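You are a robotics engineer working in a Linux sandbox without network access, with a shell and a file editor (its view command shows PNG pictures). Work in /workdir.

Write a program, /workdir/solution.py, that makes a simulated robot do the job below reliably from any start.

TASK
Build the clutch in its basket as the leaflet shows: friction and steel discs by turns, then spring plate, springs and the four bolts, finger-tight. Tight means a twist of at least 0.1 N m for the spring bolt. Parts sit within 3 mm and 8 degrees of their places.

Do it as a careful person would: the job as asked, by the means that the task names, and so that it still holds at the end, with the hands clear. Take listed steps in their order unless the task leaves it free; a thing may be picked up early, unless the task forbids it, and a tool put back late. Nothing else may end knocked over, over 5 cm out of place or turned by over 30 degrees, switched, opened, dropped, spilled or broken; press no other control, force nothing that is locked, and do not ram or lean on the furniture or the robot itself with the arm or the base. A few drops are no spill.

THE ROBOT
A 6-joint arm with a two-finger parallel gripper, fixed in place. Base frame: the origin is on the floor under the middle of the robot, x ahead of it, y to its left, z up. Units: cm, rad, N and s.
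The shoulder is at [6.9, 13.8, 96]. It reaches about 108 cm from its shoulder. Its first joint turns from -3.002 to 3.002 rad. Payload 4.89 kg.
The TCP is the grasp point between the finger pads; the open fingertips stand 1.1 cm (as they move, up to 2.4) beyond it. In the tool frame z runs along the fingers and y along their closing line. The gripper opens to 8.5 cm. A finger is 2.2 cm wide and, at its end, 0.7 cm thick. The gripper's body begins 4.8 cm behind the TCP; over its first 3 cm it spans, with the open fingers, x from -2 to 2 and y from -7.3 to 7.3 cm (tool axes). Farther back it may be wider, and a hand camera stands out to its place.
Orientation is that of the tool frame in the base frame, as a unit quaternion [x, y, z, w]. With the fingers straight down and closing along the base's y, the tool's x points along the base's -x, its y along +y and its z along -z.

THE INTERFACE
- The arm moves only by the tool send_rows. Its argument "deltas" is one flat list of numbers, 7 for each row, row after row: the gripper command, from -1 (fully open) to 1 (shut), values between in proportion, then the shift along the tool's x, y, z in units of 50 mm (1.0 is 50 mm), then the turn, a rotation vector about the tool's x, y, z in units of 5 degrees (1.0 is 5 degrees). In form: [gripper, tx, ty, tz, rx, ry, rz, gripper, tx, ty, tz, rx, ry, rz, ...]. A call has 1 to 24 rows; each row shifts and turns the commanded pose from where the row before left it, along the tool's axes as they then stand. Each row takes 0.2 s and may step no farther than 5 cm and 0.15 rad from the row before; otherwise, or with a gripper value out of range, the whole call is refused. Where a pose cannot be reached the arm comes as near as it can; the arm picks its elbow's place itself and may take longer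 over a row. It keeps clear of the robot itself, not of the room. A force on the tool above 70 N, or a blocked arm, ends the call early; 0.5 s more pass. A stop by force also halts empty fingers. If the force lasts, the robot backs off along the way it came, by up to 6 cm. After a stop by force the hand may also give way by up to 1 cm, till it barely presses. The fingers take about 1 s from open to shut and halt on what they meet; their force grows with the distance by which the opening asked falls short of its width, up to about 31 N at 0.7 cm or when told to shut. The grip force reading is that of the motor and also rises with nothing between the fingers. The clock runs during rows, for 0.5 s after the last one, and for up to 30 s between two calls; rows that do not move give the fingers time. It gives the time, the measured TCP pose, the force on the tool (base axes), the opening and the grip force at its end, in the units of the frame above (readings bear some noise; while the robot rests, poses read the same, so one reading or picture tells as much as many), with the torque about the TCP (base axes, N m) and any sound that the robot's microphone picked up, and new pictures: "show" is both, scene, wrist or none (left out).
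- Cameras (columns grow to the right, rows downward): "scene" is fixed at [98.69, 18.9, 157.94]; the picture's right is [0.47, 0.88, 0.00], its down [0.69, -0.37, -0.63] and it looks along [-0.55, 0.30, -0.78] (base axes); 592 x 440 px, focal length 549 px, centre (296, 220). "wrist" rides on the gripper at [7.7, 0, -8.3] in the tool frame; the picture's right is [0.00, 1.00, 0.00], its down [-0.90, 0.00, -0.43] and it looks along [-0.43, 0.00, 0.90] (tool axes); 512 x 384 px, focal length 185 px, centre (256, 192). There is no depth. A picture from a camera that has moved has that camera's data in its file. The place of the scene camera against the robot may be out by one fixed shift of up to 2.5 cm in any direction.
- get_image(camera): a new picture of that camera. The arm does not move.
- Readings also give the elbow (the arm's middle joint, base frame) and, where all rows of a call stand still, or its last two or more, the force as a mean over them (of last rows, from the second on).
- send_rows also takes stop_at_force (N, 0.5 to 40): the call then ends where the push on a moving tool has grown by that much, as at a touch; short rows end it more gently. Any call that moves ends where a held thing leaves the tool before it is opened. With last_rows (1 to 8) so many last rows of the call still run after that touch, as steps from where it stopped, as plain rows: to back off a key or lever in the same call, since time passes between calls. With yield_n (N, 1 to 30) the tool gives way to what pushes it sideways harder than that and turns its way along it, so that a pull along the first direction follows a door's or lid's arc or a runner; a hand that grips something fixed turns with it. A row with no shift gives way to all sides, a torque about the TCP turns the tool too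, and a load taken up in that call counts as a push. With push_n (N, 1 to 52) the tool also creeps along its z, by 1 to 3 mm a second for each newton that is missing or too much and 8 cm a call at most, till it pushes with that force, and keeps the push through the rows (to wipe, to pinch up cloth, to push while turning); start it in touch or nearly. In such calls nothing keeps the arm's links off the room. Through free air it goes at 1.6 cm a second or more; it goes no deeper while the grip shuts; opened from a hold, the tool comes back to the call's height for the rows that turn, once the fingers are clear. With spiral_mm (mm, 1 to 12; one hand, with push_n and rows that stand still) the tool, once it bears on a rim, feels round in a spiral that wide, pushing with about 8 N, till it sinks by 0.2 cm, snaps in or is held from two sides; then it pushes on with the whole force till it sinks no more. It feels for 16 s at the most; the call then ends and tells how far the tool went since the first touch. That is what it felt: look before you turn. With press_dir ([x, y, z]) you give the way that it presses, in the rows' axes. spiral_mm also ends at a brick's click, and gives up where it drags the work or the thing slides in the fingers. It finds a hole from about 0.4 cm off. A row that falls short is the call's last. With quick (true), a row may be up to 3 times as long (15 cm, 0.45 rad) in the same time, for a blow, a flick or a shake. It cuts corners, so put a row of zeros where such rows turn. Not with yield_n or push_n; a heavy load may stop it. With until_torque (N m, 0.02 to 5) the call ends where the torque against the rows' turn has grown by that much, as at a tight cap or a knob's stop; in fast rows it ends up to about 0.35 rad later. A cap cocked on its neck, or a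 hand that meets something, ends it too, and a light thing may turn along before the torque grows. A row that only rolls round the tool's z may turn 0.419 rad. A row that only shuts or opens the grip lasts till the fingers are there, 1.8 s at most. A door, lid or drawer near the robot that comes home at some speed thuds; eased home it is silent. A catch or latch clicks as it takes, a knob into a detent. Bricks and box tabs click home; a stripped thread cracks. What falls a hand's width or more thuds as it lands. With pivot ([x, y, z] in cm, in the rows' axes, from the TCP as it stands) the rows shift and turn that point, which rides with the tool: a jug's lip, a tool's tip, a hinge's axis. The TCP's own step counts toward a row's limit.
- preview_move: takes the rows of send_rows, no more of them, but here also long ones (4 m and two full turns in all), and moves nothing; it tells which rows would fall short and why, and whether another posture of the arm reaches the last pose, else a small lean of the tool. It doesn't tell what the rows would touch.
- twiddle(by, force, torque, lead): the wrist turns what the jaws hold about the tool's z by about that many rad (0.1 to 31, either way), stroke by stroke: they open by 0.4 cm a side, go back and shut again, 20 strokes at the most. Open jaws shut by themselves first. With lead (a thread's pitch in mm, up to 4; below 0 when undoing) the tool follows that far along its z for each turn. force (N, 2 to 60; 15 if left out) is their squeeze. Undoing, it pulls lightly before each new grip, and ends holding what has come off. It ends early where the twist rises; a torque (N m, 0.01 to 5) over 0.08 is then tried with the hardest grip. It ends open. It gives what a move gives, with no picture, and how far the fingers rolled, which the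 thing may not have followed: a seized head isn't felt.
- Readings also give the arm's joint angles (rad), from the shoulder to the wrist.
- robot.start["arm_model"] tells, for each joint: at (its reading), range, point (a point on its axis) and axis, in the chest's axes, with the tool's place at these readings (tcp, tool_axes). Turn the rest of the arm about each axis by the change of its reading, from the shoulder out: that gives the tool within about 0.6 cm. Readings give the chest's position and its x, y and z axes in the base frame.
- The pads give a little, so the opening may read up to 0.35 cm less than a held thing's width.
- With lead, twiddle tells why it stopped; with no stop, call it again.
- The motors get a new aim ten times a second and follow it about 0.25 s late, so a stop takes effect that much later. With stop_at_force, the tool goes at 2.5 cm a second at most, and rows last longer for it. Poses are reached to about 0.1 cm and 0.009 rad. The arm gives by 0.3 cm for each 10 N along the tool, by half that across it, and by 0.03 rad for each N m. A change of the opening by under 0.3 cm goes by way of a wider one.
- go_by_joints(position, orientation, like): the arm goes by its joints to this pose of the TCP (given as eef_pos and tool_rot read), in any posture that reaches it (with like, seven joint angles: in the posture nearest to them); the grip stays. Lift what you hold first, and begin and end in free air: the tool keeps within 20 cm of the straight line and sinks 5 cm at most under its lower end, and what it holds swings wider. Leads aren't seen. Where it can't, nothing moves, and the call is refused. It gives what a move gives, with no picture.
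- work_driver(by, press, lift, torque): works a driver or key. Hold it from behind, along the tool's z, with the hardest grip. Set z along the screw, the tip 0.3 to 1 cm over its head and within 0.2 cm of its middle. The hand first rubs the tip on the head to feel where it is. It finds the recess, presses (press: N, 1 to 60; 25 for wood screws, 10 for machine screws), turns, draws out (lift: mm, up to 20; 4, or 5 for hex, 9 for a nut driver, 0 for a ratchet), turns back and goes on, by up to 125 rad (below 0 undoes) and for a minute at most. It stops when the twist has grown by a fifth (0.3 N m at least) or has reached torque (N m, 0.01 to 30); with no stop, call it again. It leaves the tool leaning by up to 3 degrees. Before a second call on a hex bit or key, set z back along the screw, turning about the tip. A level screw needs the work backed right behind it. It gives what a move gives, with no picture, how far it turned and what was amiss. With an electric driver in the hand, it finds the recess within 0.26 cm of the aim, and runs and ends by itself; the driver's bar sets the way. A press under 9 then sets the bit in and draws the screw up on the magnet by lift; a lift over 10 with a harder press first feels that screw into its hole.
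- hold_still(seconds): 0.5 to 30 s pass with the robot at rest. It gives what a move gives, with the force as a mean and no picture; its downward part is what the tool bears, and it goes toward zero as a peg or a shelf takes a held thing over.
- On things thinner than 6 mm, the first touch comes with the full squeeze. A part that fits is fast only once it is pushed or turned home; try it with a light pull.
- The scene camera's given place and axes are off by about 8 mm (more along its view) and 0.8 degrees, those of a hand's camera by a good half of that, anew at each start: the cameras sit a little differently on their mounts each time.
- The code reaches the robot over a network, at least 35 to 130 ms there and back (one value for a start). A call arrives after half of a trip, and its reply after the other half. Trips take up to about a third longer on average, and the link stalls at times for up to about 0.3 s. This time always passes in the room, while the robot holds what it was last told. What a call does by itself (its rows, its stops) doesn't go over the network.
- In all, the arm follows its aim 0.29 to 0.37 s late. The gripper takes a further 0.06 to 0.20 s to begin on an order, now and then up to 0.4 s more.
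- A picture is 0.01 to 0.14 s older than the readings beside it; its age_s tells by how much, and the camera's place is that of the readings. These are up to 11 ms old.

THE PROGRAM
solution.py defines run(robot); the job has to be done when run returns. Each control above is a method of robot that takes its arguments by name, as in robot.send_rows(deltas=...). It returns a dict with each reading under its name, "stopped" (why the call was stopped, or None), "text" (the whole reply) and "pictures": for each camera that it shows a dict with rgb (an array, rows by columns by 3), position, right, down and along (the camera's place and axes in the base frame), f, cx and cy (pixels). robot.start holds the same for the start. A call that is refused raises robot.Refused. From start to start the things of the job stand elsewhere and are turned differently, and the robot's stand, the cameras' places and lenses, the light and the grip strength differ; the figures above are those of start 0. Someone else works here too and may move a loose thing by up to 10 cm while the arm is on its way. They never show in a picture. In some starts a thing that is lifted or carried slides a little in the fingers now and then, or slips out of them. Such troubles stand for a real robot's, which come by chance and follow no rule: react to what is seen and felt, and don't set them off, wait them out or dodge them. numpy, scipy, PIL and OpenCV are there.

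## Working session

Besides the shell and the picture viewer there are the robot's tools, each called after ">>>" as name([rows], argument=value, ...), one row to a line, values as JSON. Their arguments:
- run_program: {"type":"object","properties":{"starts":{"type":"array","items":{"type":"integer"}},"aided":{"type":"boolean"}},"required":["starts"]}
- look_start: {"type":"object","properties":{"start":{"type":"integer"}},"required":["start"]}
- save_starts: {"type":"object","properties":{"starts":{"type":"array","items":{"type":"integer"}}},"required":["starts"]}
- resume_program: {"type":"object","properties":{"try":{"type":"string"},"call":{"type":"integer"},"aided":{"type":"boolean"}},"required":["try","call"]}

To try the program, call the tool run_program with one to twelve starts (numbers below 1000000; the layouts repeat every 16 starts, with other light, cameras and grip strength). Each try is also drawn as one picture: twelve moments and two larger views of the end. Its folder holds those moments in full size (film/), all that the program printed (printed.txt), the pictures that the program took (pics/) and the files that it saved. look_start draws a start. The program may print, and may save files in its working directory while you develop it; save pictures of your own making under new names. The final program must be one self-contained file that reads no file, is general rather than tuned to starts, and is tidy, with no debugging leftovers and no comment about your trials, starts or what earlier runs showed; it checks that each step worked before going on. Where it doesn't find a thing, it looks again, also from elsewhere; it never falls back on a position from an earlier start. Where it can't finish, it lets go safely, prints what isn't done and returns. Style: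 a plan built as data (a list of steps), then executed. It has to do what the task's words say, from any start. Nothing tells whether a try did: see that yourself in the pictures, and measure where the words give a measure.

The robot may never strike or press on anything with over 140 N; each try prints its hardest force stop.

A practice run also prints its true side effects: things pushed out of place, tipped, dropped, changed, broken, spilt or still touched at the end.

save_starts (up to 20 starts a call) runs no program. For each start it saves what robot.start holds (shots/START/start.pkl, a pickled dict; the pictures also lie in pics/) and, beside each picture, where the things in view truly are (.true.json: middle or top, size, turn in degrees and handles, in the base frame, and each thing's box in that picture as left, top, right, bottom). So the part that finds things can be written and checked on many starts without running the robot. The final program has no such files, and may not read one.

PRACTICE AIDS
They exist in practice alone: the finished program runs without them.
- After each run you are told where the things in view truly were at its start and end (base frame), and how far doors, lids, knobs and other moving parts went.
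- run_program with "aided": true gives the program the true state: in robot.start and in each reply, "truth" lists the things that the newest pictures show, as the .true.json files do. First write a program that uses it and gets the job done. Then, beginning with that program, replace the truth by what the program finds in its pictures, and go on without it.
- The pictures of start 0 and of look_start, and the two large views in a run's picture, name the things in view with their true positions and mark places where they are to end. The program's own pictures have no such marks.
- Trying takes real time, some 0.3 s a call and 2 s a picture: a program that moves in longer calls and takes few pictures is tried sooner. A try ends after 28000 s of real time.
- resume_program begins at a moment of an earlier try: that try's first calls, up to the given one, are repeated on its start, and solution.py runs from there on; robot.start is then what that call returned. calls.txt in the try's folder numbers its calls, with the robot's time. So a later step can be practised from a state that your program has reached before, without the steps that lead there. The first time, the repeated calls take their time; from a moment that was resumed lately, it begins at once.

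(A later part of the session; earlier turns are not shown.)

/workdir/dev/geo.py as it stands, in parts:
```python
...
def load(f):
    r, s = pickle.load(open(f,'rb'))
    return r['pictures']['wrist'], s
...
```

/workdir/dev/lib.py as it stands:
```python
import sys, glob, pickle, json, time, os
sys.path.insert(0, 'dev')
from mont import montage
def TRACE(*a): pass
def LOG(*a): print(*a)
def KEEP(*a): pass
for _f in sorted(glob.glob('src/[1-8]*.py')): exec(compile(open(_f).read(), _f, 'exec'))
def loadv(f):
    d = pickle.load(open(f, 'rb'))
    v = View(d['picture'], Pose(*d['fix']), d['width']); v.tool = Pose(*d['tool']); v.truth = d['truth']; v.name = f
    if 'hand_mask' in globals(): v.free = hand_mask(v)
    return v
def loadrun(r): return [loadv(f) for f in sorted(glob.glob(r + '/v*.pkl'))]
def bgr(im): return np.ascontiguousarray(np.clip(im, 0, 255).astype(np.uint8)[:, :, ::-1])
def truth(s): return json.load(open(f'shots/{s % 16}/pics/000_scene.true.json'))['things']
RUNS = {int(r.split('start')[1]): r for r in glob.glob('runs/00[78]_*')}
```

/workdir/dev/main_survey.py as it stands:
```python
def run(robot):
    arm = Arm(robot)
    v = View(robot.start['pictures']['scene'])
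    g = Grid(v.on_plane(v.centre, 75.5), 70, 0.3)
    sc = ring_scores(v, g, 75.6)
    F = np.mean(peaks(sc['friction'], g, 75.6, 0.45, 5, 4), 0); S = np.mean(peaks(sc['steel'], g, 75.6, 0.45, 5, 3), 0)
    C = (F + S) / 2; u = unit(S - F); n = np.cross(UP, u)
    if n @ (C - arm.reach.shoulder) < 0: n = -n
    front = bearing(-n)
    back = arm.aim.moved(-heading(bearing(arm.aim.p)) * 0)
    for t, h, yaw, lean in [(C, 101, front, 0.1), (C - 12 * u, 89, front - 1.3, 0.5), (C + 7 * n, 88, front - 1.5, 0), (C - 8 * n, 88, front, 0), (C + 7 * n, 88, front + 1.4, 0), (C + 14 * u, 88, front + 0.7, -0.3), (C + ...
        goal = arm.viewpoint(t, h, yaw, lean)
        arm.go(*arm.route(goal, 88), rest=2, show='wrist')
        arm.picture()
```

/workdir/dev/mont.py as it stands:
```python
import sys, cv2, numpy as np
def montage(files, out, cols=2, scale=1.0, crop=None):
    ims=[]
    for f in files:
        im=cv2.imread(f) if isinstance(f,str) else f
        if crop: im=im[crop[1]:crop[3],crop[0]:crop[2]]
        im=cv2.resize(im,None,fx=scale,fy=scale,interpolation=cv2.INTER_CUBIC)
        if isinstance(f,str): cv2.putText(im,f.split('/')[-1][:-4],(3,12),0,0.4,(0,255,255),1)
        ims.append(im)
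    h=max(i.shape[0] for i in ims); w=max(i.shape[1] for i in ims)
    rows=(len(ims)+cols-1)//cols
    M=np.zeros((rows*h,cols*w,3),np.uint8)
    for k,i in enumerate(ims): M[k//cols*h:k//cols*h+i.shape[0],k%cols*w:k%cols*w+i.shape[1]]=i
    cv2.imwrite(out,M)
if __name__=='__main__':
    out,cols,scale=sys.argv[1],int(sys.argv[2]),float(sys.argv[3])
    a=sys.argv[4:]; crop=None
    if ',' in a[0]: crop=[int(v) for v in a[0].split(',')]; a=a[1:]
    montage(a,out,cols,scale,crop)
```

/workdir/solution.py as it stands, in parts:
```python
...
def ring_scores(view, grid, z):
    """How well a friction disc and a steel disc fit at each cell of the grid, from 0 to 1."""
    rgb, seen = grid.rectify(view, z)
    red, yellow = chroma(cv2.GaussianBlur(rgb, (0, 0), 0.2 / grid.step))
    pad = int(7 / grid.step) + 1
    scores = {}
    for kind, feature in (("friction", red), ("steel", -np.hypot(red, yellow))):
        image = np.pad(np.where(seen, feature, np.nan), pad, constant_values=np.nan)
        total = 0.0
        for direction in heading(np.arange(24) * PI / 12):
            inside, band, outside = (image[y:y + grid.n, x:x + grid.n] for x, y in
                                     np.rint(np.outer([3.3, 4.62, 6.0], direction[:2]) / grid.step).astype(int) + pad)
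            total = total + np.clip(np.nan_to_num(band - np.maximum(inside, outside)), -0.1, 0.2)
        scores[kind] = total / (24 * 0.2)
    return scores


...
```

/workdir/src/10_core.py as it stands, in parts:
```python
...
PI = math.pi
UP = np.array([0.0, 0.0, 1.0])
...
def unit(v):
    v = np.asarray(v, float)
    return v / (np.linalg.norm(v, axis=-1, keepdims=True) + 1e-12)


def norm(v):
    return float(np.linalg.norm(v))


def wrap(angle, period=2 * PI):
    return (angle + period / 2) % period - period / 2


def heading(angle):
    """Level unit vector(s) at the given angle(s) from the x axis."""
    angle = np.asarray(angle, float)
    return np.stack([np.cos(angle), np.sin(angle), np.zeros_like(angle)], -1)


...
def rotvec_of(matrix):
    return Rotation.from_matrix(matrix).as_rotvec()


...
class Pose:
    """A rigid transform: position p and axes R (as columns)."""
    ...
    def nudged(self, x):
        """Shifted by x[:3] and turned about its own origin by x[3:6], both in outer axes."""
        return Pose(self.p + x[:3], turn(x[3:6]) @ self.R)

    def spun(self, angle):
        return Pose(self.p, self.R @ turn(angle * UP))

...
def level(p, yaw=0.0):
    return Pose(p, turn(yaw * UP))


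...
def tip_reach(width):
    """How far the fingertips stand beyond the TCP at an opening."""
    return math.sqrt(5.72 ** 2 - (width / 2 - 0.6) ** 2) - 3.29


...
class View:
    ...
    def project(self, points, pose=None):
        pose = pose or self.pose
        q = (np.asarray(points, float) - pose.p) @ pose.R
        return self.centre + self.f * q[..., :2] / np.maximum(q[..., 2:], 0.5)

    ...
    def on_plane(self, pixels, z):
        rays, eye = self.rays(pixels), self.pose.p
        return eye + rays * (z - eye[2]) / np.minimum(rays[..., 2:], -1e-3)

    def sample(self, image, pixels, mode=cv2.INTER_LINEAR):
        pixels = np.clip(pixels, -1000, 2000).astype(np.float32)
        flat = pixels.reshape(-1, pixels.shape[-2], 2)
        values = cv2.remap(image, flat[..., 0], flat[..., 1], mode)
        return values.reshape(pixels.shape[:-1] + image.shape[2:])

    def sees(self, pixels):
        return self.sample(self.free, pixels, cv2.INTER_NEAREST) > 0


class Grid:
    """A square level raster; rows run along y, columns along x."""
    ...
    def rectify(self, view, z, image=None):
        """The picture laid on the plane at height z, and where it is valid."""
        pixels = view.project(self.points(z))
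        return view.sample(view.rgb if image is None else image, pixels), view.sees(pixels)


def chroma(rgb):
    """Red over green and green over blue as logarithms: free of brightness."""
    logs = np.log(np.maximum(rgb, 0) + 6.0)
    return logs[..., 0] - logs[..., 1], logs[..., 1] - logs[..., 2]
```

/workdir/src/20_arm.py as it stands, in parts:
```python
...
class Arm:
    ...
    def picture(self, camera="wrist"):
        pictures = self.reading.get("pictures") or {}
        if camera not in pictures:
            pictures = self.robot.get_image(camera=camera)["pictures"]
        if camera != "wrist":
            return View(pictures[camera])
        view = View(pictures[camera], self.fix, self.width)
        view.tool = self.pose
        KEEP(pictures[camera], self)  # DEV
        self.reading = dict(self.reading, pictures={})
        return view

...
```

View /workdir/m0.png

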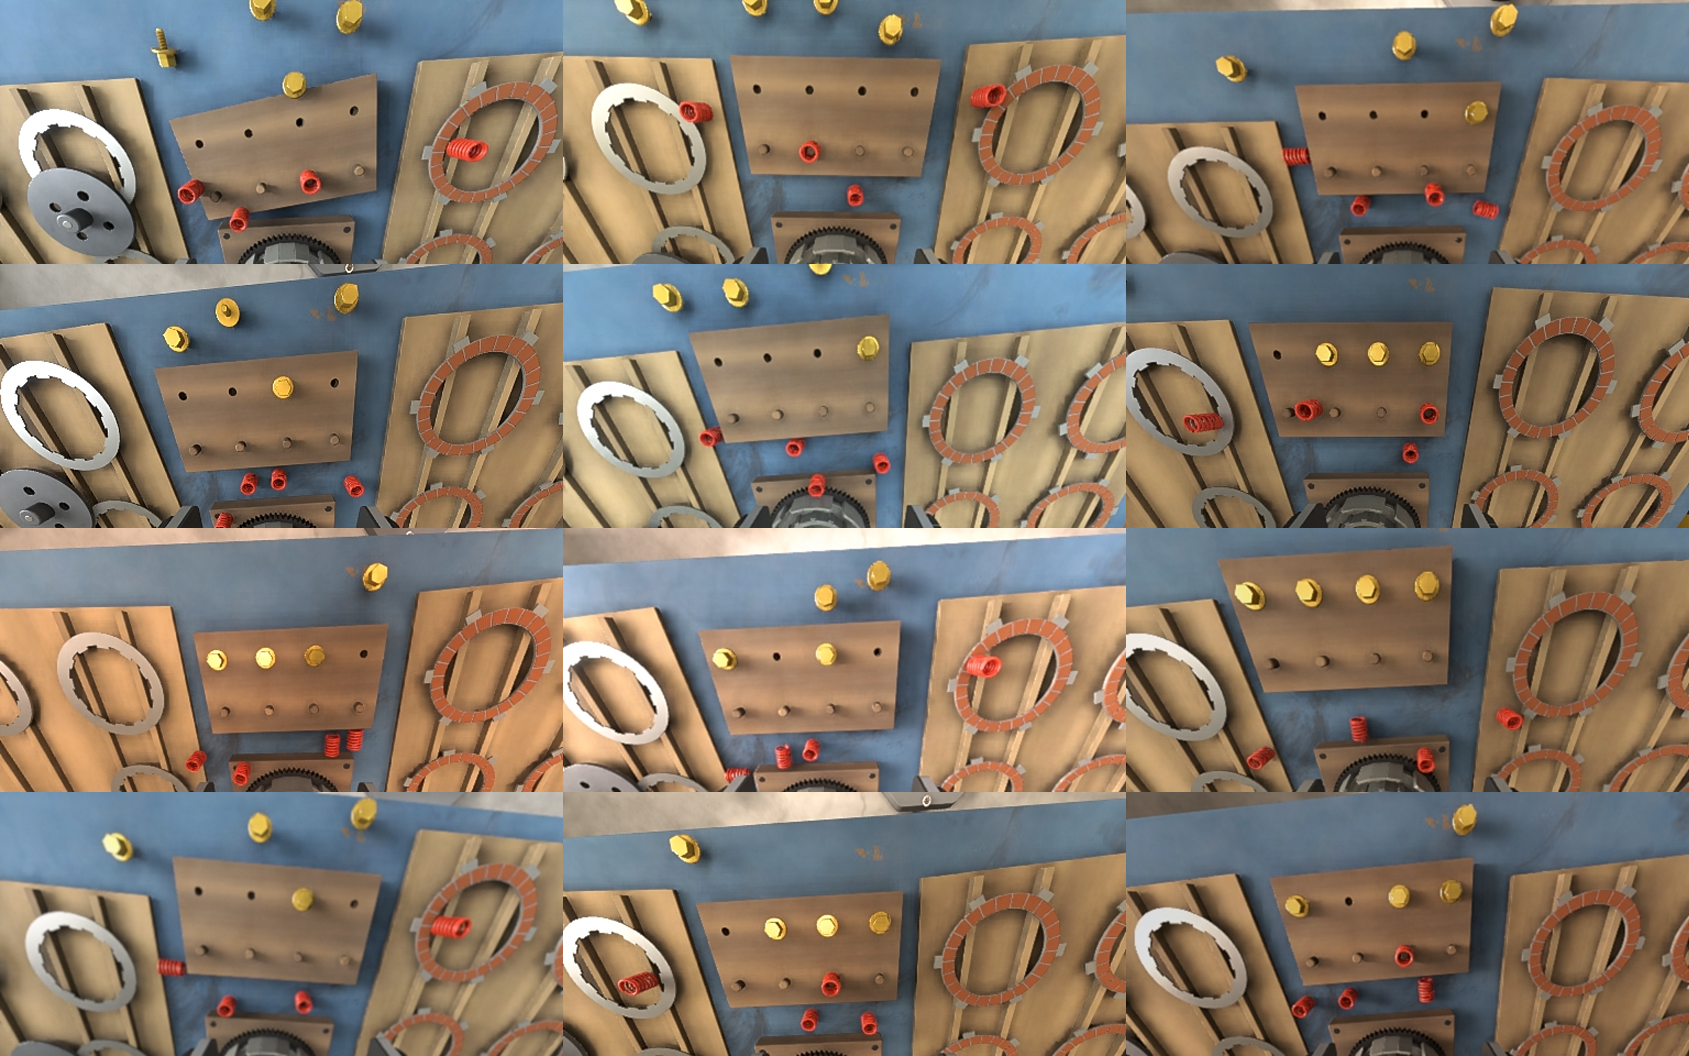

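```bash
cd /workdir; cat > src/15_hand.py <<'EOF'


# ---------------------------------------------------------------- the hand's shape

def finger_pieces(width):
    """Convex pieces of both fingers: (half width along tool x, outline in tool y and z)."""
    h, t = width / 2, tip_reach(width)
    shut = 0.8 * (1 - width / 8.5)
    knuckle = np.array([3.06 + 3.17 * math.cos(shut - 0.12), -8.35 + 3.17 * math.sin(shut - 0.12)])

    def link(a, b, radius):
        rim = radius * heading(np.arange(8) * PI / 4)[:, :2]
        return np.vstack([rim + a, rim + b])

    half = [(1.1, np.array([[h, t], [h + 0.75, t], [h + 1.3, t - 3.75], [h, t - 3.75]])),
            (1.35, np.array([[h + 0.1, t - 3.75], [h + 1.5, t - 3.75], [h + 3.1, t - 4.8], [h + 3.1, t - 5.6],
                             [h + 0.1, t - 5.0]])),
            (1.95, link([1.32, -7.75], [h + 0.75, t - 4.45], 0.65)),
            (1.35, link(knuckle, [h + 2.55, t - 5.1], 0.65))]
    return half + [(x, outline * [-1, 1]) for x, outline in half]


def prism(half, outline):
    return np.vstack([np.insert(outline, 0, x, axis=1) for x in (-half, half)])


def hand_mask(view):
    """Which pixels of the hand camera's picture the hand itself leaves free."""
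    covered = np.zeros(view.rgb.shape[:2], np.uint8)
    palm = (3.75, np.array([[-3.75, -6.6], [3.75, -6.6], [3.75, -8.5], [-3.75, -8.5]]))
    for half, outline in finger_pieces(view.width) + [palm]:
        pixels = view.project(view.tool(prism(half, outline)))
        cv2.fillConvexPoly(covered, cv2.convexHull(np.rint(pixels).astype(np.int32)), 1)
    free = 1 - cv2.dilate(covered, np.ones((3, 3), np.uint8))
    free[:1], free[-1:], free[:, :1], free[:, -1:] = 0, 0, 0, 0
    return free
EOF
python3 - <<'EOF'
import re
s=open('src/20_arm.py').read()
s=s.replace("        view.tool = self.pose\n","        view.tool = self.pose\n        view.free = hand_mask(view)\n")
open('src/20_arm.py','w').write(s)
EOF
cat > src/30_rings.py <<'EOF'


# ---------------------------------------------------------------- fitting outlines to edges

class Outline:
    """Points on a thing's upper edges, with level normals that point out of the material."""

    def __init__(self, *pieces):
        self.points = np.vstack([p for p, _ in pieces])
        self.normals = np.vstack([n for _, n in pieces])


def circle(radius, angles, z=0.0, hole=False, centre=(0, 0)):
    out = heading(angles)
    return radius * out + [*centre, z], -out if hole else out


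def rectangle(half_x, half_y, z=0.0, spacing=0.6):
    points, normals = [], []
    for k, (near, far) in enumerate([(half_x, half_y), (half_y, half_x)] * 2):
        along = np.arange(0.3 - far, far - 0.2, spacing)[:, None]
        points.append(near * heading(k * PI / 2) + along * heading((k + 1) * PI / 2) + z * UP)
        normals.append(np.tile(heading(k * PI / 2), (len(along), 1)))
    return np.vstack(points), np.vstack(normals)


def repeated(count, offsets_deg):
    return np.radians(np.add.outer(np.arange(count) * 360 / count, offsets_deg)).ravel()


class Edges:
    """The picture's edges nearest to an outline. Edges with a side face below them are left out."""

    def __init__(self, view, outline, pose, reach, hidden=None):
        points, normals = pose(outline.points), outline.normals @ pose.R.T
        sight = points - view.pose.p
        pixels = view.project(points)
        along = unit(view.project(points + 0.02 * np.cross(pose.axis, normals)) - pixels)
        across = along[:, ::-1] * [1, -1]
        offsets = np.arange(-reach - 1.5, reach + 1.6, 0.5)
        lines = pixels[:, None] + offsets[:, None] * across[:, None]
        facing = np.sum(unit(sight) * normals, 1)
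        keep = (facing > -0.12) & (sight @ view.pose.axis > 2) & view.sees(lines).all(1)
        if hidden is not None:
            keep &= ~hidden(view, points)
        self.view, self.expected = view, int(keep.sum())
        profile = view.sample(view.rgb, lines, cv2.INTER_CUBIC)
        profile = profile + 1.5 * (profile - profile.mean(2, keepdims=True))
        slope = np.linalg.norm(profile[:, 3:] + profile[:, 2:-1] - profile[:, 1:-2] - profile[:, :-3], axis=2)
        middles = offsets[:-3] + 0.75
        crest = (slope[:, 1:-1] >= slope[:, :-2]) & (slope[:, 1:-1] >= slope[:, 2:])
        merit = crest * np.sqrt(slope[:, 1:-1]) * np.exp(-0.5 * (middles[1:-1] / reach) ** 2)
        best, rows = merit.argmax(1) + 1, np.arange(len(points))
        before, top, after = (slope[rows, best + k] for k in (-1, 0, 1))
        shift = middles[best] + 0.25 * (before - after) / np.minimum(before - 2 * top + after, -1e-6)
        keep &= (merit.max(1) > 0) & (top > 12)
        self.points, self.across = outline.points[keep], across[keep]
        self.targets = (pixels + shift[:, None] * across)[keep]
        self.weights = np.sqrt(np.minimum(top[keep] / 60, 1.0))

    def misses(self, pose, camera=None):
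        return np.sum((self.view.project(pose(self.points), camera) - self.targets) * self.across, 1)


def solve(residuals, size, scale=0.4):
    return least_squares(residuals, np.zeros(size), loss="cauchy", f_scale=scale, x_scale=0.1, max_nfev=25).x


def fit_outline(views, outline, pose, spread, reaches=(4, 3, 2, 1.5), hidden=None):
    """Refines a pose; `spread` is its doubt in x, y, z and about them. Also gives the share of edges met."""
    spread, prior = np.array(spread, float), pose
    for reach in reaches:
        found = [Edges(view, outline, pose, reach, hidden) for view in views]
        so_far = np.r_[pose.p - prior.p, rotvec_of(pose.R @ prior.R.T)]

        def residuals(x):
            trial = pose.nudged(x * spread)
            pull = 0.05 * (so_far / spread + x)
            return np.concatenate([e.weights * e.misses(trial) for e in found] + [np.tile(pull, 16)])

        pose = pose.nudged(solve(residuals, 6, 0.25 * reach) * spread)
    met = sum(int((np.abs(e.misses(pose)) < 0.6).sum()) for e in found)
    return pose, met / max(sum(e.expected for e in found), 0.15 * len(outline.points))


# ---------------------------------------------------------------- discs (origin: middle of the top face)

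DISC_RADIUS, DISC_BORE, TOOTH_RADIUS, TAB_RADIUS = 5.2, 4.05, 3.85, 5.95
THICKNESS = {"friction": 0.3, "steel": 0.2}
PITCH = {"friction": PI / 3, "steel": PI / 6}
OUTLINES = {
    "friction": Outline(circle(DISC_RADIUS, repeated(6, [11, 19, 23, 26, 34, 37, 41, 49])),
                        circle(DISC_BORE, repeated(24, [5, 10]), hole=True)),
    "steel": Outline(circle(DISC_RADIUS, repeated(60, [0])),
                     circle(DISC_BORE, repeated(12, [-2, 2]), hole=True),
                     circle(TOOTH_RADIUS, repeated(12, [13, 17]), hole=True)),
    "plain": Outline(circle(DISC_RADIUS, repeated(72, [0]))),
}


def ring_scores(view, grid, z):
    """How well a friction disc and a steel disc fit at each cell of the grid, from 0 to 1."""
    pad = int(6.5 / grid.step) + 1
    wide = Grid(grid.point(grid.n // 2, grid.n // 2, z), (grid.n // 2 + pad + 0.5) * grid.step, grid.step)
    rgb, seen = wide.rectify(view, z)
    red, yellow = chroma(cv2.GaussianBlur(rgb, (0, 0), 0.2 / grid.step))
    scores = {}
    for kind, feature in (("friction", red), ("steel", -np.hypot(red, yellow))):
        image, total = np.where(seen, feature, np.nan), 0.0
        for direction in heading(np.arange(24) * PI / 12):
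            corners = np.rint(np.outer([3.3, 4.62, 6.0], direction[:2]) / grid.step).astype(int) + pad
            inside, band, outside = (image[y:y + grid.n, x:x + grid.n] for x, y in corners)
            total = total + np.clip(np.nan_to_num(band - np.maximum(inside, outside)), -0.1, 0.2)
        scores[kind] = total / (24 * 0.2)
    return scores


def peaks(score, grid, z, least, apart, most):
    """The best cells of a score as (value, point), best first."""
    score, found = np.array(score, np.float32), []
    while len(found) < most and score.max() >= least:
        row, column = np.unravel_index(score.argmax(), score.shape)
        found.append((float(score[row, column]), grid.point(column, row, z)))
        cv2.circle(score, (int(column), int(row)), int(apart / grid.step), -1e9, -1)
    return found


def spot_ring(view, kind, near, half):
    """The best place for a level disc near a point, as (score, point)."""
    grid = Grid(near, half, 0.15)
    score = cv2.GaussianBlur(ring_scores(view, grid, near[2])[kind], (0, 0), 1.5)
    return peaks(score, grid, near[2], -9, 1, 1)[0]


def harmonic(views, pose, order, radii, measure, side=0):
    """Phase of a pattern that repeats `order` times round a disc; `measure` maps colours at the radii to a value."""
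    angles, total = np.arange(720) * PI / 360, 0j
    window = np.ones(720 // order)
    for view in views:
        points = pose(np.multiply.outer(radii, heading(angles)))
        pixels = view.project(points)
        away = np.sum(unit(points[0] - view.pose.p) * unit(points[0] - pose.p), 1)
        seen = view.sees(pixels).all(0) & (side * away > -0.25)
        value = measure(*view.sample(view.rgb, pixels)) * seen

        def smooth(v):
            return np.convolve(np.tile(v, 3), window, "same")[720:1440] / len(window)

        ripple = value - smooth(value)
        ripple = ripple / (smooth(np.abs(ripple)) + 0.3 * np.abs(ripple[seen]).mean() + 1e-6) if seen.any() else ripple
        total += np.sum(ripple * (smooth(seen) > 0.99) * np.exp(1j * order * angles))
    return np.angle(total) / order


def disc_turn(views, kind, pose, known=False):
    """The disc's pose with its x axis on a tab or on a gap between teeth."""
    if kind == "steel":
        return pose.spun(harmonic(views, pose, 12, [3.93, 4.5], lambda a, b: np.linalg.norm(a - b, axis=1), -1))
    if not known:
        pose = pose.spun(harmonic(views, pose, 6, [5.55], lambda a: -np.hypot(*chroma(a))))
    return pose.spun(harmonic(views, pose, 24, [4.4, 4.6, 4.8], lambda *c: -chroma(sum(c) / 3)[0]))


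def fit_disc(views, kind, pose, spread=(0.5, 0.5, 0.3, 0.1, 0.1), known=False, hidden=None):
    """The disc's pose and the share of its edges that were met."""
    spread = (*spread, 1e-5)
    first = OUTLINES["plain" if kind == "steel" and not known else kind]
    pose, _ = fit_outline(views, first, pose, spread, (5, 4, 3), hidden)
    pose = disc_turn(views, kind, pose, known)
    pose, share = fit_outline(views, OUTLINES[kind], pose, spread, (2.5, 2, 1.5), hidden)
    return disc_turn(views, kind, pose, True), share


def calibrate(views, discs):
    """Finds how the hand camera really sits, from level discs seen in several views.

    Updates the views and gives the correction and the height of the discs' underside."""
    fix, height = views[0].fix, np.median([pose.p[2] - THICKNESS[kind] for kind, pose in discs])
    places = np.array([pose.p[:2] for _, pose in discs])
    yaws = [pose.yaw for _, pose in discs]

    def unpack(x):
        moved = places + x[7:].reshape(-1, 2)
        poses = [level([*xy, height + x[6] + THICKNESS[kind]], yaw) for xy, yaw, (kind, _) in zip(moved, yaws, discs)]
        return fix.nudged(x[:6] * [1, 1, 1, 0.03, 0.03, 0.03]), poses

    size = 7 + places.size
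    for reach in (0, 3, 2, 2, 1.5):
        poses = unpack(np.zeros(size))[1]
        sightings = []
        for k, ((kind, _), pose) in enumerate(zip(discs, poses)):
            for view in views:
                if reach:
                    sightings.append((k, view, Edges(view, OUTLINES[kind], pose, reach)))
                elif view.sees(view.project(pose.p[None]))[0]:
                    score, point = spot_ring(view, kind, pose.p, 2.5)
                    if score > 0.55:
                        sightings.append((k, view, view.project(point)))

        def residuals(x):
            trial, moved = unpack(x)
            cameras = {id(view): view.given @ trial for view in views}
            return np.concatenate([0.1 * x] + [
                seen.weights * seen.misses(moved[k], cameras[id(view)]) if reach else
                view.project(moved[k].p, cameras[id(view)]) - seen for k, view, seen in sightings])

        x = solve(residuals, size, 0.25 * reach or 2.0)
        fix, poses = unpack(x)
        places, height = places + x[7:].reshape(-1, 2), height + x[6]
        for view in views:
            view.fix = fix
        yaws = [disc_turn(views, kind, pose).yaw for (kind, _), pose in zip(discs, poses)]
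    return fix, height, [(kind, level(pose.p, yaw)) for (kind, _), pose, yaw in zip(discs, poses, yaws)]
EOF
cat > dev/t_cal.py <<'EOF'
exec(open('dev/lib.py').read())
out={}
for s in sorted(RUNS):
    vs=loadrun(RUNS[s]); T=truth(s); t0=time.time()
    g=Grid(vs[0].on_plane([256,120],75.5),50,0.25); sc=ring_scores(vs[0],g,75.6)
    discs=[(k,level(p)) for k in sc for q,p in peaks(sc[k],g,75.6,0.45,5,4)]
    fix,h,discs=calibrate(vs,discs)
    E=[]
    for k,p in discs:
        t=min((t for t in T if k in t['name']),key=lambda t:norm(p.p[:2]-t['centre'][:2]))
        E.append([*(p.p[:2]-t['centre'][:2]),math.degrees(wrap(p.yaw-math.radians(t['yaw']),PITCH[k]))])
    E=np.array(E)
    print(s,len(discs),fix.p.round(2),rotvec_of(fix.R).round(3),'h',round(h,3),'xy',E[:,:2].mean(0).round(2),np.abs(E[:,:2]).max().round(2),'yaw',E[:,2].round(1),round(time.time()-t0,1))
    out[s]=(fix.p,fix.R,h,[(k,p.p,p.R) for k,p in discs])
pickle.dump(out,open('dev/cals.pkl','wb'))
EOF
python3 dev/t_cal.py
```

```text
5 7 [ 0.03 -0.14  1.32] [ 0.002 -0.004 -0.006] h 75.483 xy [ 0.05 -0.21] 0.9 yaw [  0.    0.1   0.5   0.1   0.2   0.  -12.7] 5.4
12 7 [ 0.18  0.07 -0.08] [ 0.003  0.001 -0.011] h 75.399 xy [-0.07 -0.04] 0.19 yaw [-0.2 -0.2 -0.2 -0.3  0.3 -0.2 -0.4] 4.1
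14 7 [-0.42 -0.14  0.12] [-0.005  0.003  0.009] h 75.388 xy [0.16 0.09] 0.31 yaw [ 0.2  0.2  0.3  0.3 -0.5  0.6 -0.3] 3.6
17 7 [0.14 0.44 0.84] [-0.006 -0.    -0.002] h 75.369 xy [ 0.21 -0.06] 0.41 yaw [-0.2 -0.2 -0.1 -0.2 -0.3  0.4  0.3] 3.4
18 7 [ 0.5   0.25 -1.06] [-0.002 -0.002  0.004] h 75.351 xy [ 0.16 -0.09] 0.28 yaw [ 0.2  0.4  0.4  0.4 -1.  -0.3 -0.3] 2.4
19 7 [ 0.84  0.37 -0.8 ] [-0.001  0.003 -0.007] h 75.37 xy [-0.04  0.11] 0.18 yaw [ 0.   0.4  0.6  0.5 -0.1 -0.1 -0.3] 2.1
20 7 [-0.07 -0.3  -0.53] [ 0.005 -0.013 -0.   ] h 75.462 xy [0.01 0.19] 0.29 yaw [-0.1  0.2  0.2  0.2 -0.3 -0.9 -0. ] 2.1
23 7 [0.69 0.27 0.59] [ 0.003 -0.007 -0.003] h 75.518 xy [ 0.1 -0.1] 0.24 yaw [0.2 0.2 0.1 0.4 0.  0.3 0.5] 2.6
24 7 [0.35 0.08 0.88] [-0.005 -0.009  0.014] h 75.388 xy [-0.1  -0.08] 0.2 yaw [ 0.4  0.2  0.5  0.4 -0.6 -0.5  0.4] 3.3
26 7 [-0.62  0.22  0.22] [-0.    -0.001  0.002] h 75.408 xy [ 0.24 -0.01] 0.39 yaw [-0.3 -0.1  0.  -0.1 -0.8 -0.3 -0.5] 1.8
27 7 [-0.32 -0.35  1.14] [-0.    -0.01   0.002] h 75.434 xy [ 0.2  -0.18] 0.36 yaw [-0.1 -0.1  0.  -0.1 -0.5 -0.3  0.7] 2.4
31 7 [-0.12 -0.08 -0.21] [ 0.002  0.004 -0.001] h 75.383 xy [0.16 0.05] 0.3 yaw [0.1 0.2 0.1 0.  0.  0.6 0.2] 2.3
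```

```bash
cd /workdir; cat > dev/t_cal2.py <<'EOF'
exec(open('dev/lib.py').read())
C=pickle.load(open('dev/cals.pkl','rb'))
for s in (26,27,20,17):
    vs=loadrun(RUNS[s]); T=truth(s); fp,fR,h,D=C[s]
    for v in vs: v.fix=Pose(fp,fR)
    line=[]
    for v in vs:
        E=[]
        for k,p,R in D:
            if not v.sees(v.project(p[None]))[0]: continue
            q,sh=fit_outline([v],OUTLINES[k],Pose(p,R),(.3,.3,1e-4,1e-5,1e-5,1e-5),(2,2))
            if sh>.6: E.append(q.p-p)
        line.append((len(E),np.mean(E,0)[:2].round(2).tolist(),np.std(E,0)[:2].round(2).tolist()))
    print(s,line)
    print('   ',[ (np.array(p[:2])-min((t for t in T if k in t['name']),key=lambda t:norm(p[:2]-t['centre'][:2]))['centre'][:2]).round(2).tolist() for k,p,R in D])
EOF
python3 dev/t_cal2.py
```

```text
26 [(7, [-0.03, 0.01], [0.05, 0.03]), (3, [0.01, 0.0], [0.01, 0.01]), (2, [0.0, -0.03], [0.01, 0.03]), (5, [0.02, -0.05], [0.05, 0.04]), (3, [-0.04, 0.01], [0.03, 0.02]), (4, [0.04, 0.0], [0.05, 0.01]), (1, [0.02, -0.01], [0.0, 0.0])]
    [[0.35, 0.07], [0.39, -0.03], [0.28, -0.05], [0.26, -0.0], [0.15, -0.02], [0.16, 0.04], [0.1, -0.09]]
27 [(7, [-0.01, 0.0], [0.07, 0.03]), (3, [0.01, 0.02], [0.01, 0.02]), (2, [-0.02, -0.01], [0.02, 0.0]), (5, [-0.01, -0.02], [0.03, 0.03]), (3, [-0.01, 0.03], [0.05, 0.02]), (3, [0.02, -0.01], [0.03, 0.01]), (3, [0.02, 0.02], [0.03, 0.01])]
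    [[0.36, -0.09], [0.31, -0.2], [0.19, -0.18], [0.15, -0.26], [0.12, -0.17], [0.15, -0.22], [0.09, -0.12]]
20 [(7, [-0.02, 0.01], [0.03, 0.01]), (2, [0.03, 0.02], [0.02, 0.01]), (2, [0.04, -0.04], [0.05, 0.01]), (4, [-0.03, -0.02], [0.01, 0.02]), (3, [0.01, 0.03], [0.02, 0.02]), (4, [0.06, -0.0], [0.07, 0.02]), (1, [0.02, 0.01], [0.0, 0.0])]
    [[0.21, 0.17], [0.06, 0.24], [0.06, 0.13], [0.05, 0.29], [-0.12, 0.19], [-0.06, 0.14], [-0.14, 0.15]]
17 [(6, [-0.01, 0.01], [0.02, 0.03]), (1, [-0.02, -0.01], [0.0, 0.0]), (2, [0.01, -0.02], [0.0, 0.03]), (5, [-0.0, -0.03], [0.02, 0.04]), (3, [-0.03, 0.09], [0.07, 0.06]), (3, [0.01, -0.03], [0.04, 0.03]), (2, [0.03, -0.01], [0.03, 0.04])]
    [[0.41, -0.14], [0.22, -0.19], [0.17, -0.11], [0.27, -0.12], [0.12, 0.06], [0.13, 0.1], [0.15, 0.0]]
```

```bash
cd /workdir; cat > dev/t_cal3.py <<'EOF'
exec(open('dev/lib.py').read())
C=pickle.load(open('dev/cals.pkl','rb'))
for s in (26,27,20,17,12,31):
    vs=loadrun(RUNS[s]); T=truth(s); fp,fR,h,D=C[s]; fix=Pose(fp,fR)
    for v in vs: v.fix=fix
    S=[(j,v,Edges(v,OUTLINES[k],Pose(p,R),2)) for j,(k,p,R) in enumerate(D) for v in vs]
    TT=np.array([min((t for t in T if k in t['name']),key=lambda t:norm(p[:2]-t['centre'][:2]))['centre'][:2] for k,p,R in D])
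    for free in ([],[0,1],[2,3,4,5],[0,1,2,3,4,5,6]):
        def res(x):
            e=np.zeros(7); e[free]=x[21:]
            f=fix.nudged(x[:6]*[1,1,1,.03,.03,.03]); out=[]
            for j,v,E in S:
                k,p,R=D[j]; P=E.points.copy(); r=np.linalg.norm(P,axis=1,keepdims=True)
                P=P*(1+(e[2+(k=='steel')*2]*(r>4.5)+e[3+(k=='steel')*2]*(r<4.5))/r)
                P=Pose(p+[x[7+2*j],x[8+2*j],x[6]],R)(P); c=v.given@f; q=(P-c.p)@c.R; xy=q[:,:2]/q[:,2:]
                uv=v.centre+v.f*xy*(1+.03*e[0]+.03*e[1]*(xy**2).sum(1,keepdims=True))*[1,1+.03*e[6]]
                out.append(E.weights*((uv-E.targets)*E.across).sum(1))
            return np.concatenate(out)
        x=solve(res,21+len(free),0.3); r=res(x)
        e=np.array([p[:2] for k,p,R in D])+x[7:21].reshape(-1,2)-TT
        print(s,'med',np.median(np.abs(r)).round(3),'dfix',x[:3].round(2),'h',round(h+x[6],2),x[21:].round(3),'err',e.mean(0).round(2),e.std(0).round(2))
EOF
python3 dev/t_cal3.py
```

```text
26 med 0.243 dfix [-0. -0. -0.] h 75.41 [] err [ 0.24 -0.01] [0.1  0.05]
26 med 0.241 dfix [ 0.01  0.   -0.06] h 75.38 [0.063 0.048] err [0.23 0.  ] [0.1  0.07]
26 med 0.172 dfix [-0.03 -0.03 -0.01] h 75.33 [0.031 0.123 0.02  0.011] err [ 0.15 -0.04] [0.03 0.03]
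26 med 0.172 dfix [-0.03 -0.05 -0.03] h 75.31 [0.044 0.    0.031 0.123 0.022 0.011 0.018] err [ 0.15 -0.04] [0.03 0.03]
27 med 0.267 dfix [-0.   -0.   -0.01] h 75.44 [] err [ 0.2  -0.18] [0.09 0.05]
27 med 0.245 dfix [ 0.02 -0.01 -0.1 ] h 75.38 [0.133 0.077] err [ 0.19 -0.16] [0.1  0.06]
27 med 0.171 dfix [-0.04 -0.03 -0.05] h 75.41 [0.047 0.116 0.009 0.035] err [ 0.13 -0.2 ] [0.03 0.03]
27 med 0.168 dfix [-0.02 -0.05 -0.07] h 75.37 [0.065 0.022 0.044 0.109 0.009 0.033 0.026] err [ 0.13 -0.19] [0.03 0.03]
20 med 0.226 dfix [-0.    0.01 -0.01] h 75.47 [] err [0.01 0.19] [0.11 0.06]
20 med 0.209 dfix [ 0.01  0.   -0.08] h 75.44 [0.071 0.087] err [0.01 0.21] [0.14 0.08]
20 med 0.15 dfix [-0.03 -0.06  0.01] h 75.37 [0.048 0.107 0.004 0.039] err [-0.07  0.16] [0.03 0.03]
20 med 0.147 dfix [-0.03 -0.05 -0.01] h 75.39 [-0.008  0.019  0.046  0.102  0.003  0.038 -0.019] err [-0.07  0.16] [0.03 0.04]
17 med 0.26 dfix [0. 0. 0.] h 75.37 [] err [ 0.21 -0.06] [0.1  0.11]
17 med 0.234 dfix [ 0.01  0.03 -0.17] h 75.4 [0.051 0.099] err [ 0.22 -0.06] [0.12 0.09]
17 med 0.197 dfix [-0.05  0.01 -0.14] h 75.42 [ 0.05   0.094 -0.004  0.038] err [ 0.13 -0.04] [0.03 0.03]
17 med 0.192 dfix [-0.03 -0.03 -0.12] h 75.36 [ 0.027  0.036  0.043  0.087 -0.002  0.031  0.058] err [ 0.15 -0.02] [0.04 0.03]
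12 med 0.27 dfix [-0.01 -0.    0.01] h 75.39 [] err [-0.08 -0.03] [0.1  0.06]
12 med 0.246 dfix [ 0.    0.05 -0.2 ] h 75.39 [0.192 0.105] err [-0.09 -0.01] [0.13 0.07]
12 med 0.164 dfix [-0.06 -0.02 -0.06] h 75.36 [0.048 0.123 0.008 0.038] err [-0.16 -0.08] [0.05 0.03]
12 med 0.158 dfix [-0.05 -0.02 -0.12] h 75.34 [0.089 0.026 0.046 0.114 0.007 0.033 0.007] err [-0.17 -0.06] [0.03 0.04]
31 med 0.237 dfix [ 0. -0.  0.] h 75.38 [] err [0.16 0.05] [0.1  0.04]
31 med 0.217 dfix [ 0.01  0.02 -0.09] h 75.39 [0.057 0.056] err [0.16 0.07] [0.11 0.05]
31 med 0.169 dfix [-0.04  0.   -0.05] h 75.38 [0.044 0.077 0.    0.025] err [0.11 0.04] [0.03 0.02]
31 med 0.168 dfix [-0.04 -0.02 -0.04] h 75.36 [-0.007  0.009  0.042  0.076  0.001  0.024  0.027] err [0.11 0.04] [0.03 0.02]
```

```bash
cd /workdir; python3 - <<'EOF'
s=open('src/30_rings.py').read()
s=s.replace("5.2, 4.05, 3.85, 5.95","5.2, 4.09, 3.89, 5.95")
s=s.replace("circle(DISC_RADIUS, repeated(6, [11,","circle(5.24, repeated(6, [11,").replace("circle(DISC_BORE, repeated(24, [5, 10])","circle(4.15, repeated(24, [5, 10])").replace("[3.93, 4.5]","[3.98, 4.5]")
open('src/30_rings.py','w').write(s)
EOF
python3 dev/t_cal.py | cut -c1-150; cat > dev/t_fing.py <<'EOF'
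exec(open('dev/lib.py').read())
C=pickle.load(open('dev/cals.pkl','rb'))
ims=[]
for s in (26,27,20,17,12,5):
    v=loadrun(RUNS[s])[3]; v.fix=Pose(*C[s][:2]); k=3
    im=cv2.resize(bgr(255*(v.rgb/255)**0.6),None,fx=k,fy=k,interpolation=cv2.INTER_CUBIC)
    for hx,o in finger_pieces(v.width):
        uv=(v.project(v.tool(prism(hx,o)))+.5)*k-.5
        cv2.polylines(im,[cv2.convexHull(np.rint(uv*8).astype(np.int32))],True,(0,255,255),1,cv2.LINE_AA,3)
    ims.append(im[180*k:320*k,110*k:402*k])
montage(ims,'m0.png',2)
EOF
python3 dev/t_fing.py
```

```text
5 7 [-0.03 -0.16  1.29] [ 0.002 -0.002 -0.006] h 75.444 xy [-0.04 -0.22] 0.85 yaw [  0.1   0.2   0.6   0.1   0.3  -0.1 -13.8] 5.5
12 7 [ 0.13  0.04 -0.13] [ 0.003  0.003 -0.01 ] h 75.372 xy [-0.15 -0.07] 0.21 yaw [-0.1 -0.2 -0.2 -0.2  0.4 -0.2 -0.3] 3.1
14 7 [-0.45 -0.15  0.07] [-0.005  0.004  0.009] h 75.397 xy [0.1  0.08] 0.16 yaw [ 0.2  0.2  0.3  0.4 -0.4  0.5 -0.3] 2.8
17 7 [0.1  0.43 0.73] [-0.006  0.001 -0.001] h 75.409 xy [ 0.13 -0.03] 0.17 yaw [-0.2 -0.1 -0.1 -0.1 -0.3  0.3  0.2] 2.9
18 7 [ 0.46  0.24 -1.13] [-0.002 -0.001  0.005] h 75.356 xy [ 0.12 -0.06] 0.14 yaw [ 0.3  0.3  0.4  0.4 -0.9 -0.4 -0.4] 2.9
19 7 [ 0.8   0.37 -0.88] [-0.001  0.004 -0.006] h 75.385 xy [-0.09  0.12] 0.17 yaw [ 0.1  0.4  0.6  0.4 -0.1 -0.1 -0.4] 2.2
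20 7 [-0.1  -0.37 -0.52] [ 0.004 -0.012 -0.   ] h 75.381 xy [-0.06  0.16] 0.21 yaw [ 0.1  0.3  0.2  0.1 -0.2 -0.8 -0.1] 2.0
23 7 [0.65 0.24 0.57] [ 0.003 -0.005 -0.002] h 75.473 xy [ 0.02 -0.12] 0.17 yaw [0.2 0.2 0.1 0.4 0.1 0.2 0.4] 2.5
24 7 [0.31 0.05 0.83] [-0.005 -0.008  0.014] h 75.38 xy [-0.16 -0.1 ] 0.17 yaw [ 0.4  0.3  0.5  0.4 -0.6 -0.6  0.3] 2.5
26 7 [-0.65  0.18  0.2 ] [-0.     0.     0.002] h 75.358 xy [ 0.17 -0.04] 0.2 yaw [-0.2 -0.1 -0.  -0.1 -0.7 -0.3 -0.6] 2.2
27 7 [-0.35 -0.39  1.11] [-0.    -0.009  0.003] h 75.416 xy [ 0.14 -0.19] 0.23 yaw [-0.1 -0.1  0.  -0.1 -0.5 -0.4  0.3] 2.9
31 7 [-0.16 -0.08 -0.27] [ 0.003  0.006 -0.001] h 75.388 xy [0.09 0.04] 0.12 yaw [0.1 0.2 0.1 0.1 0.  0.6 0.2] 2.3
```

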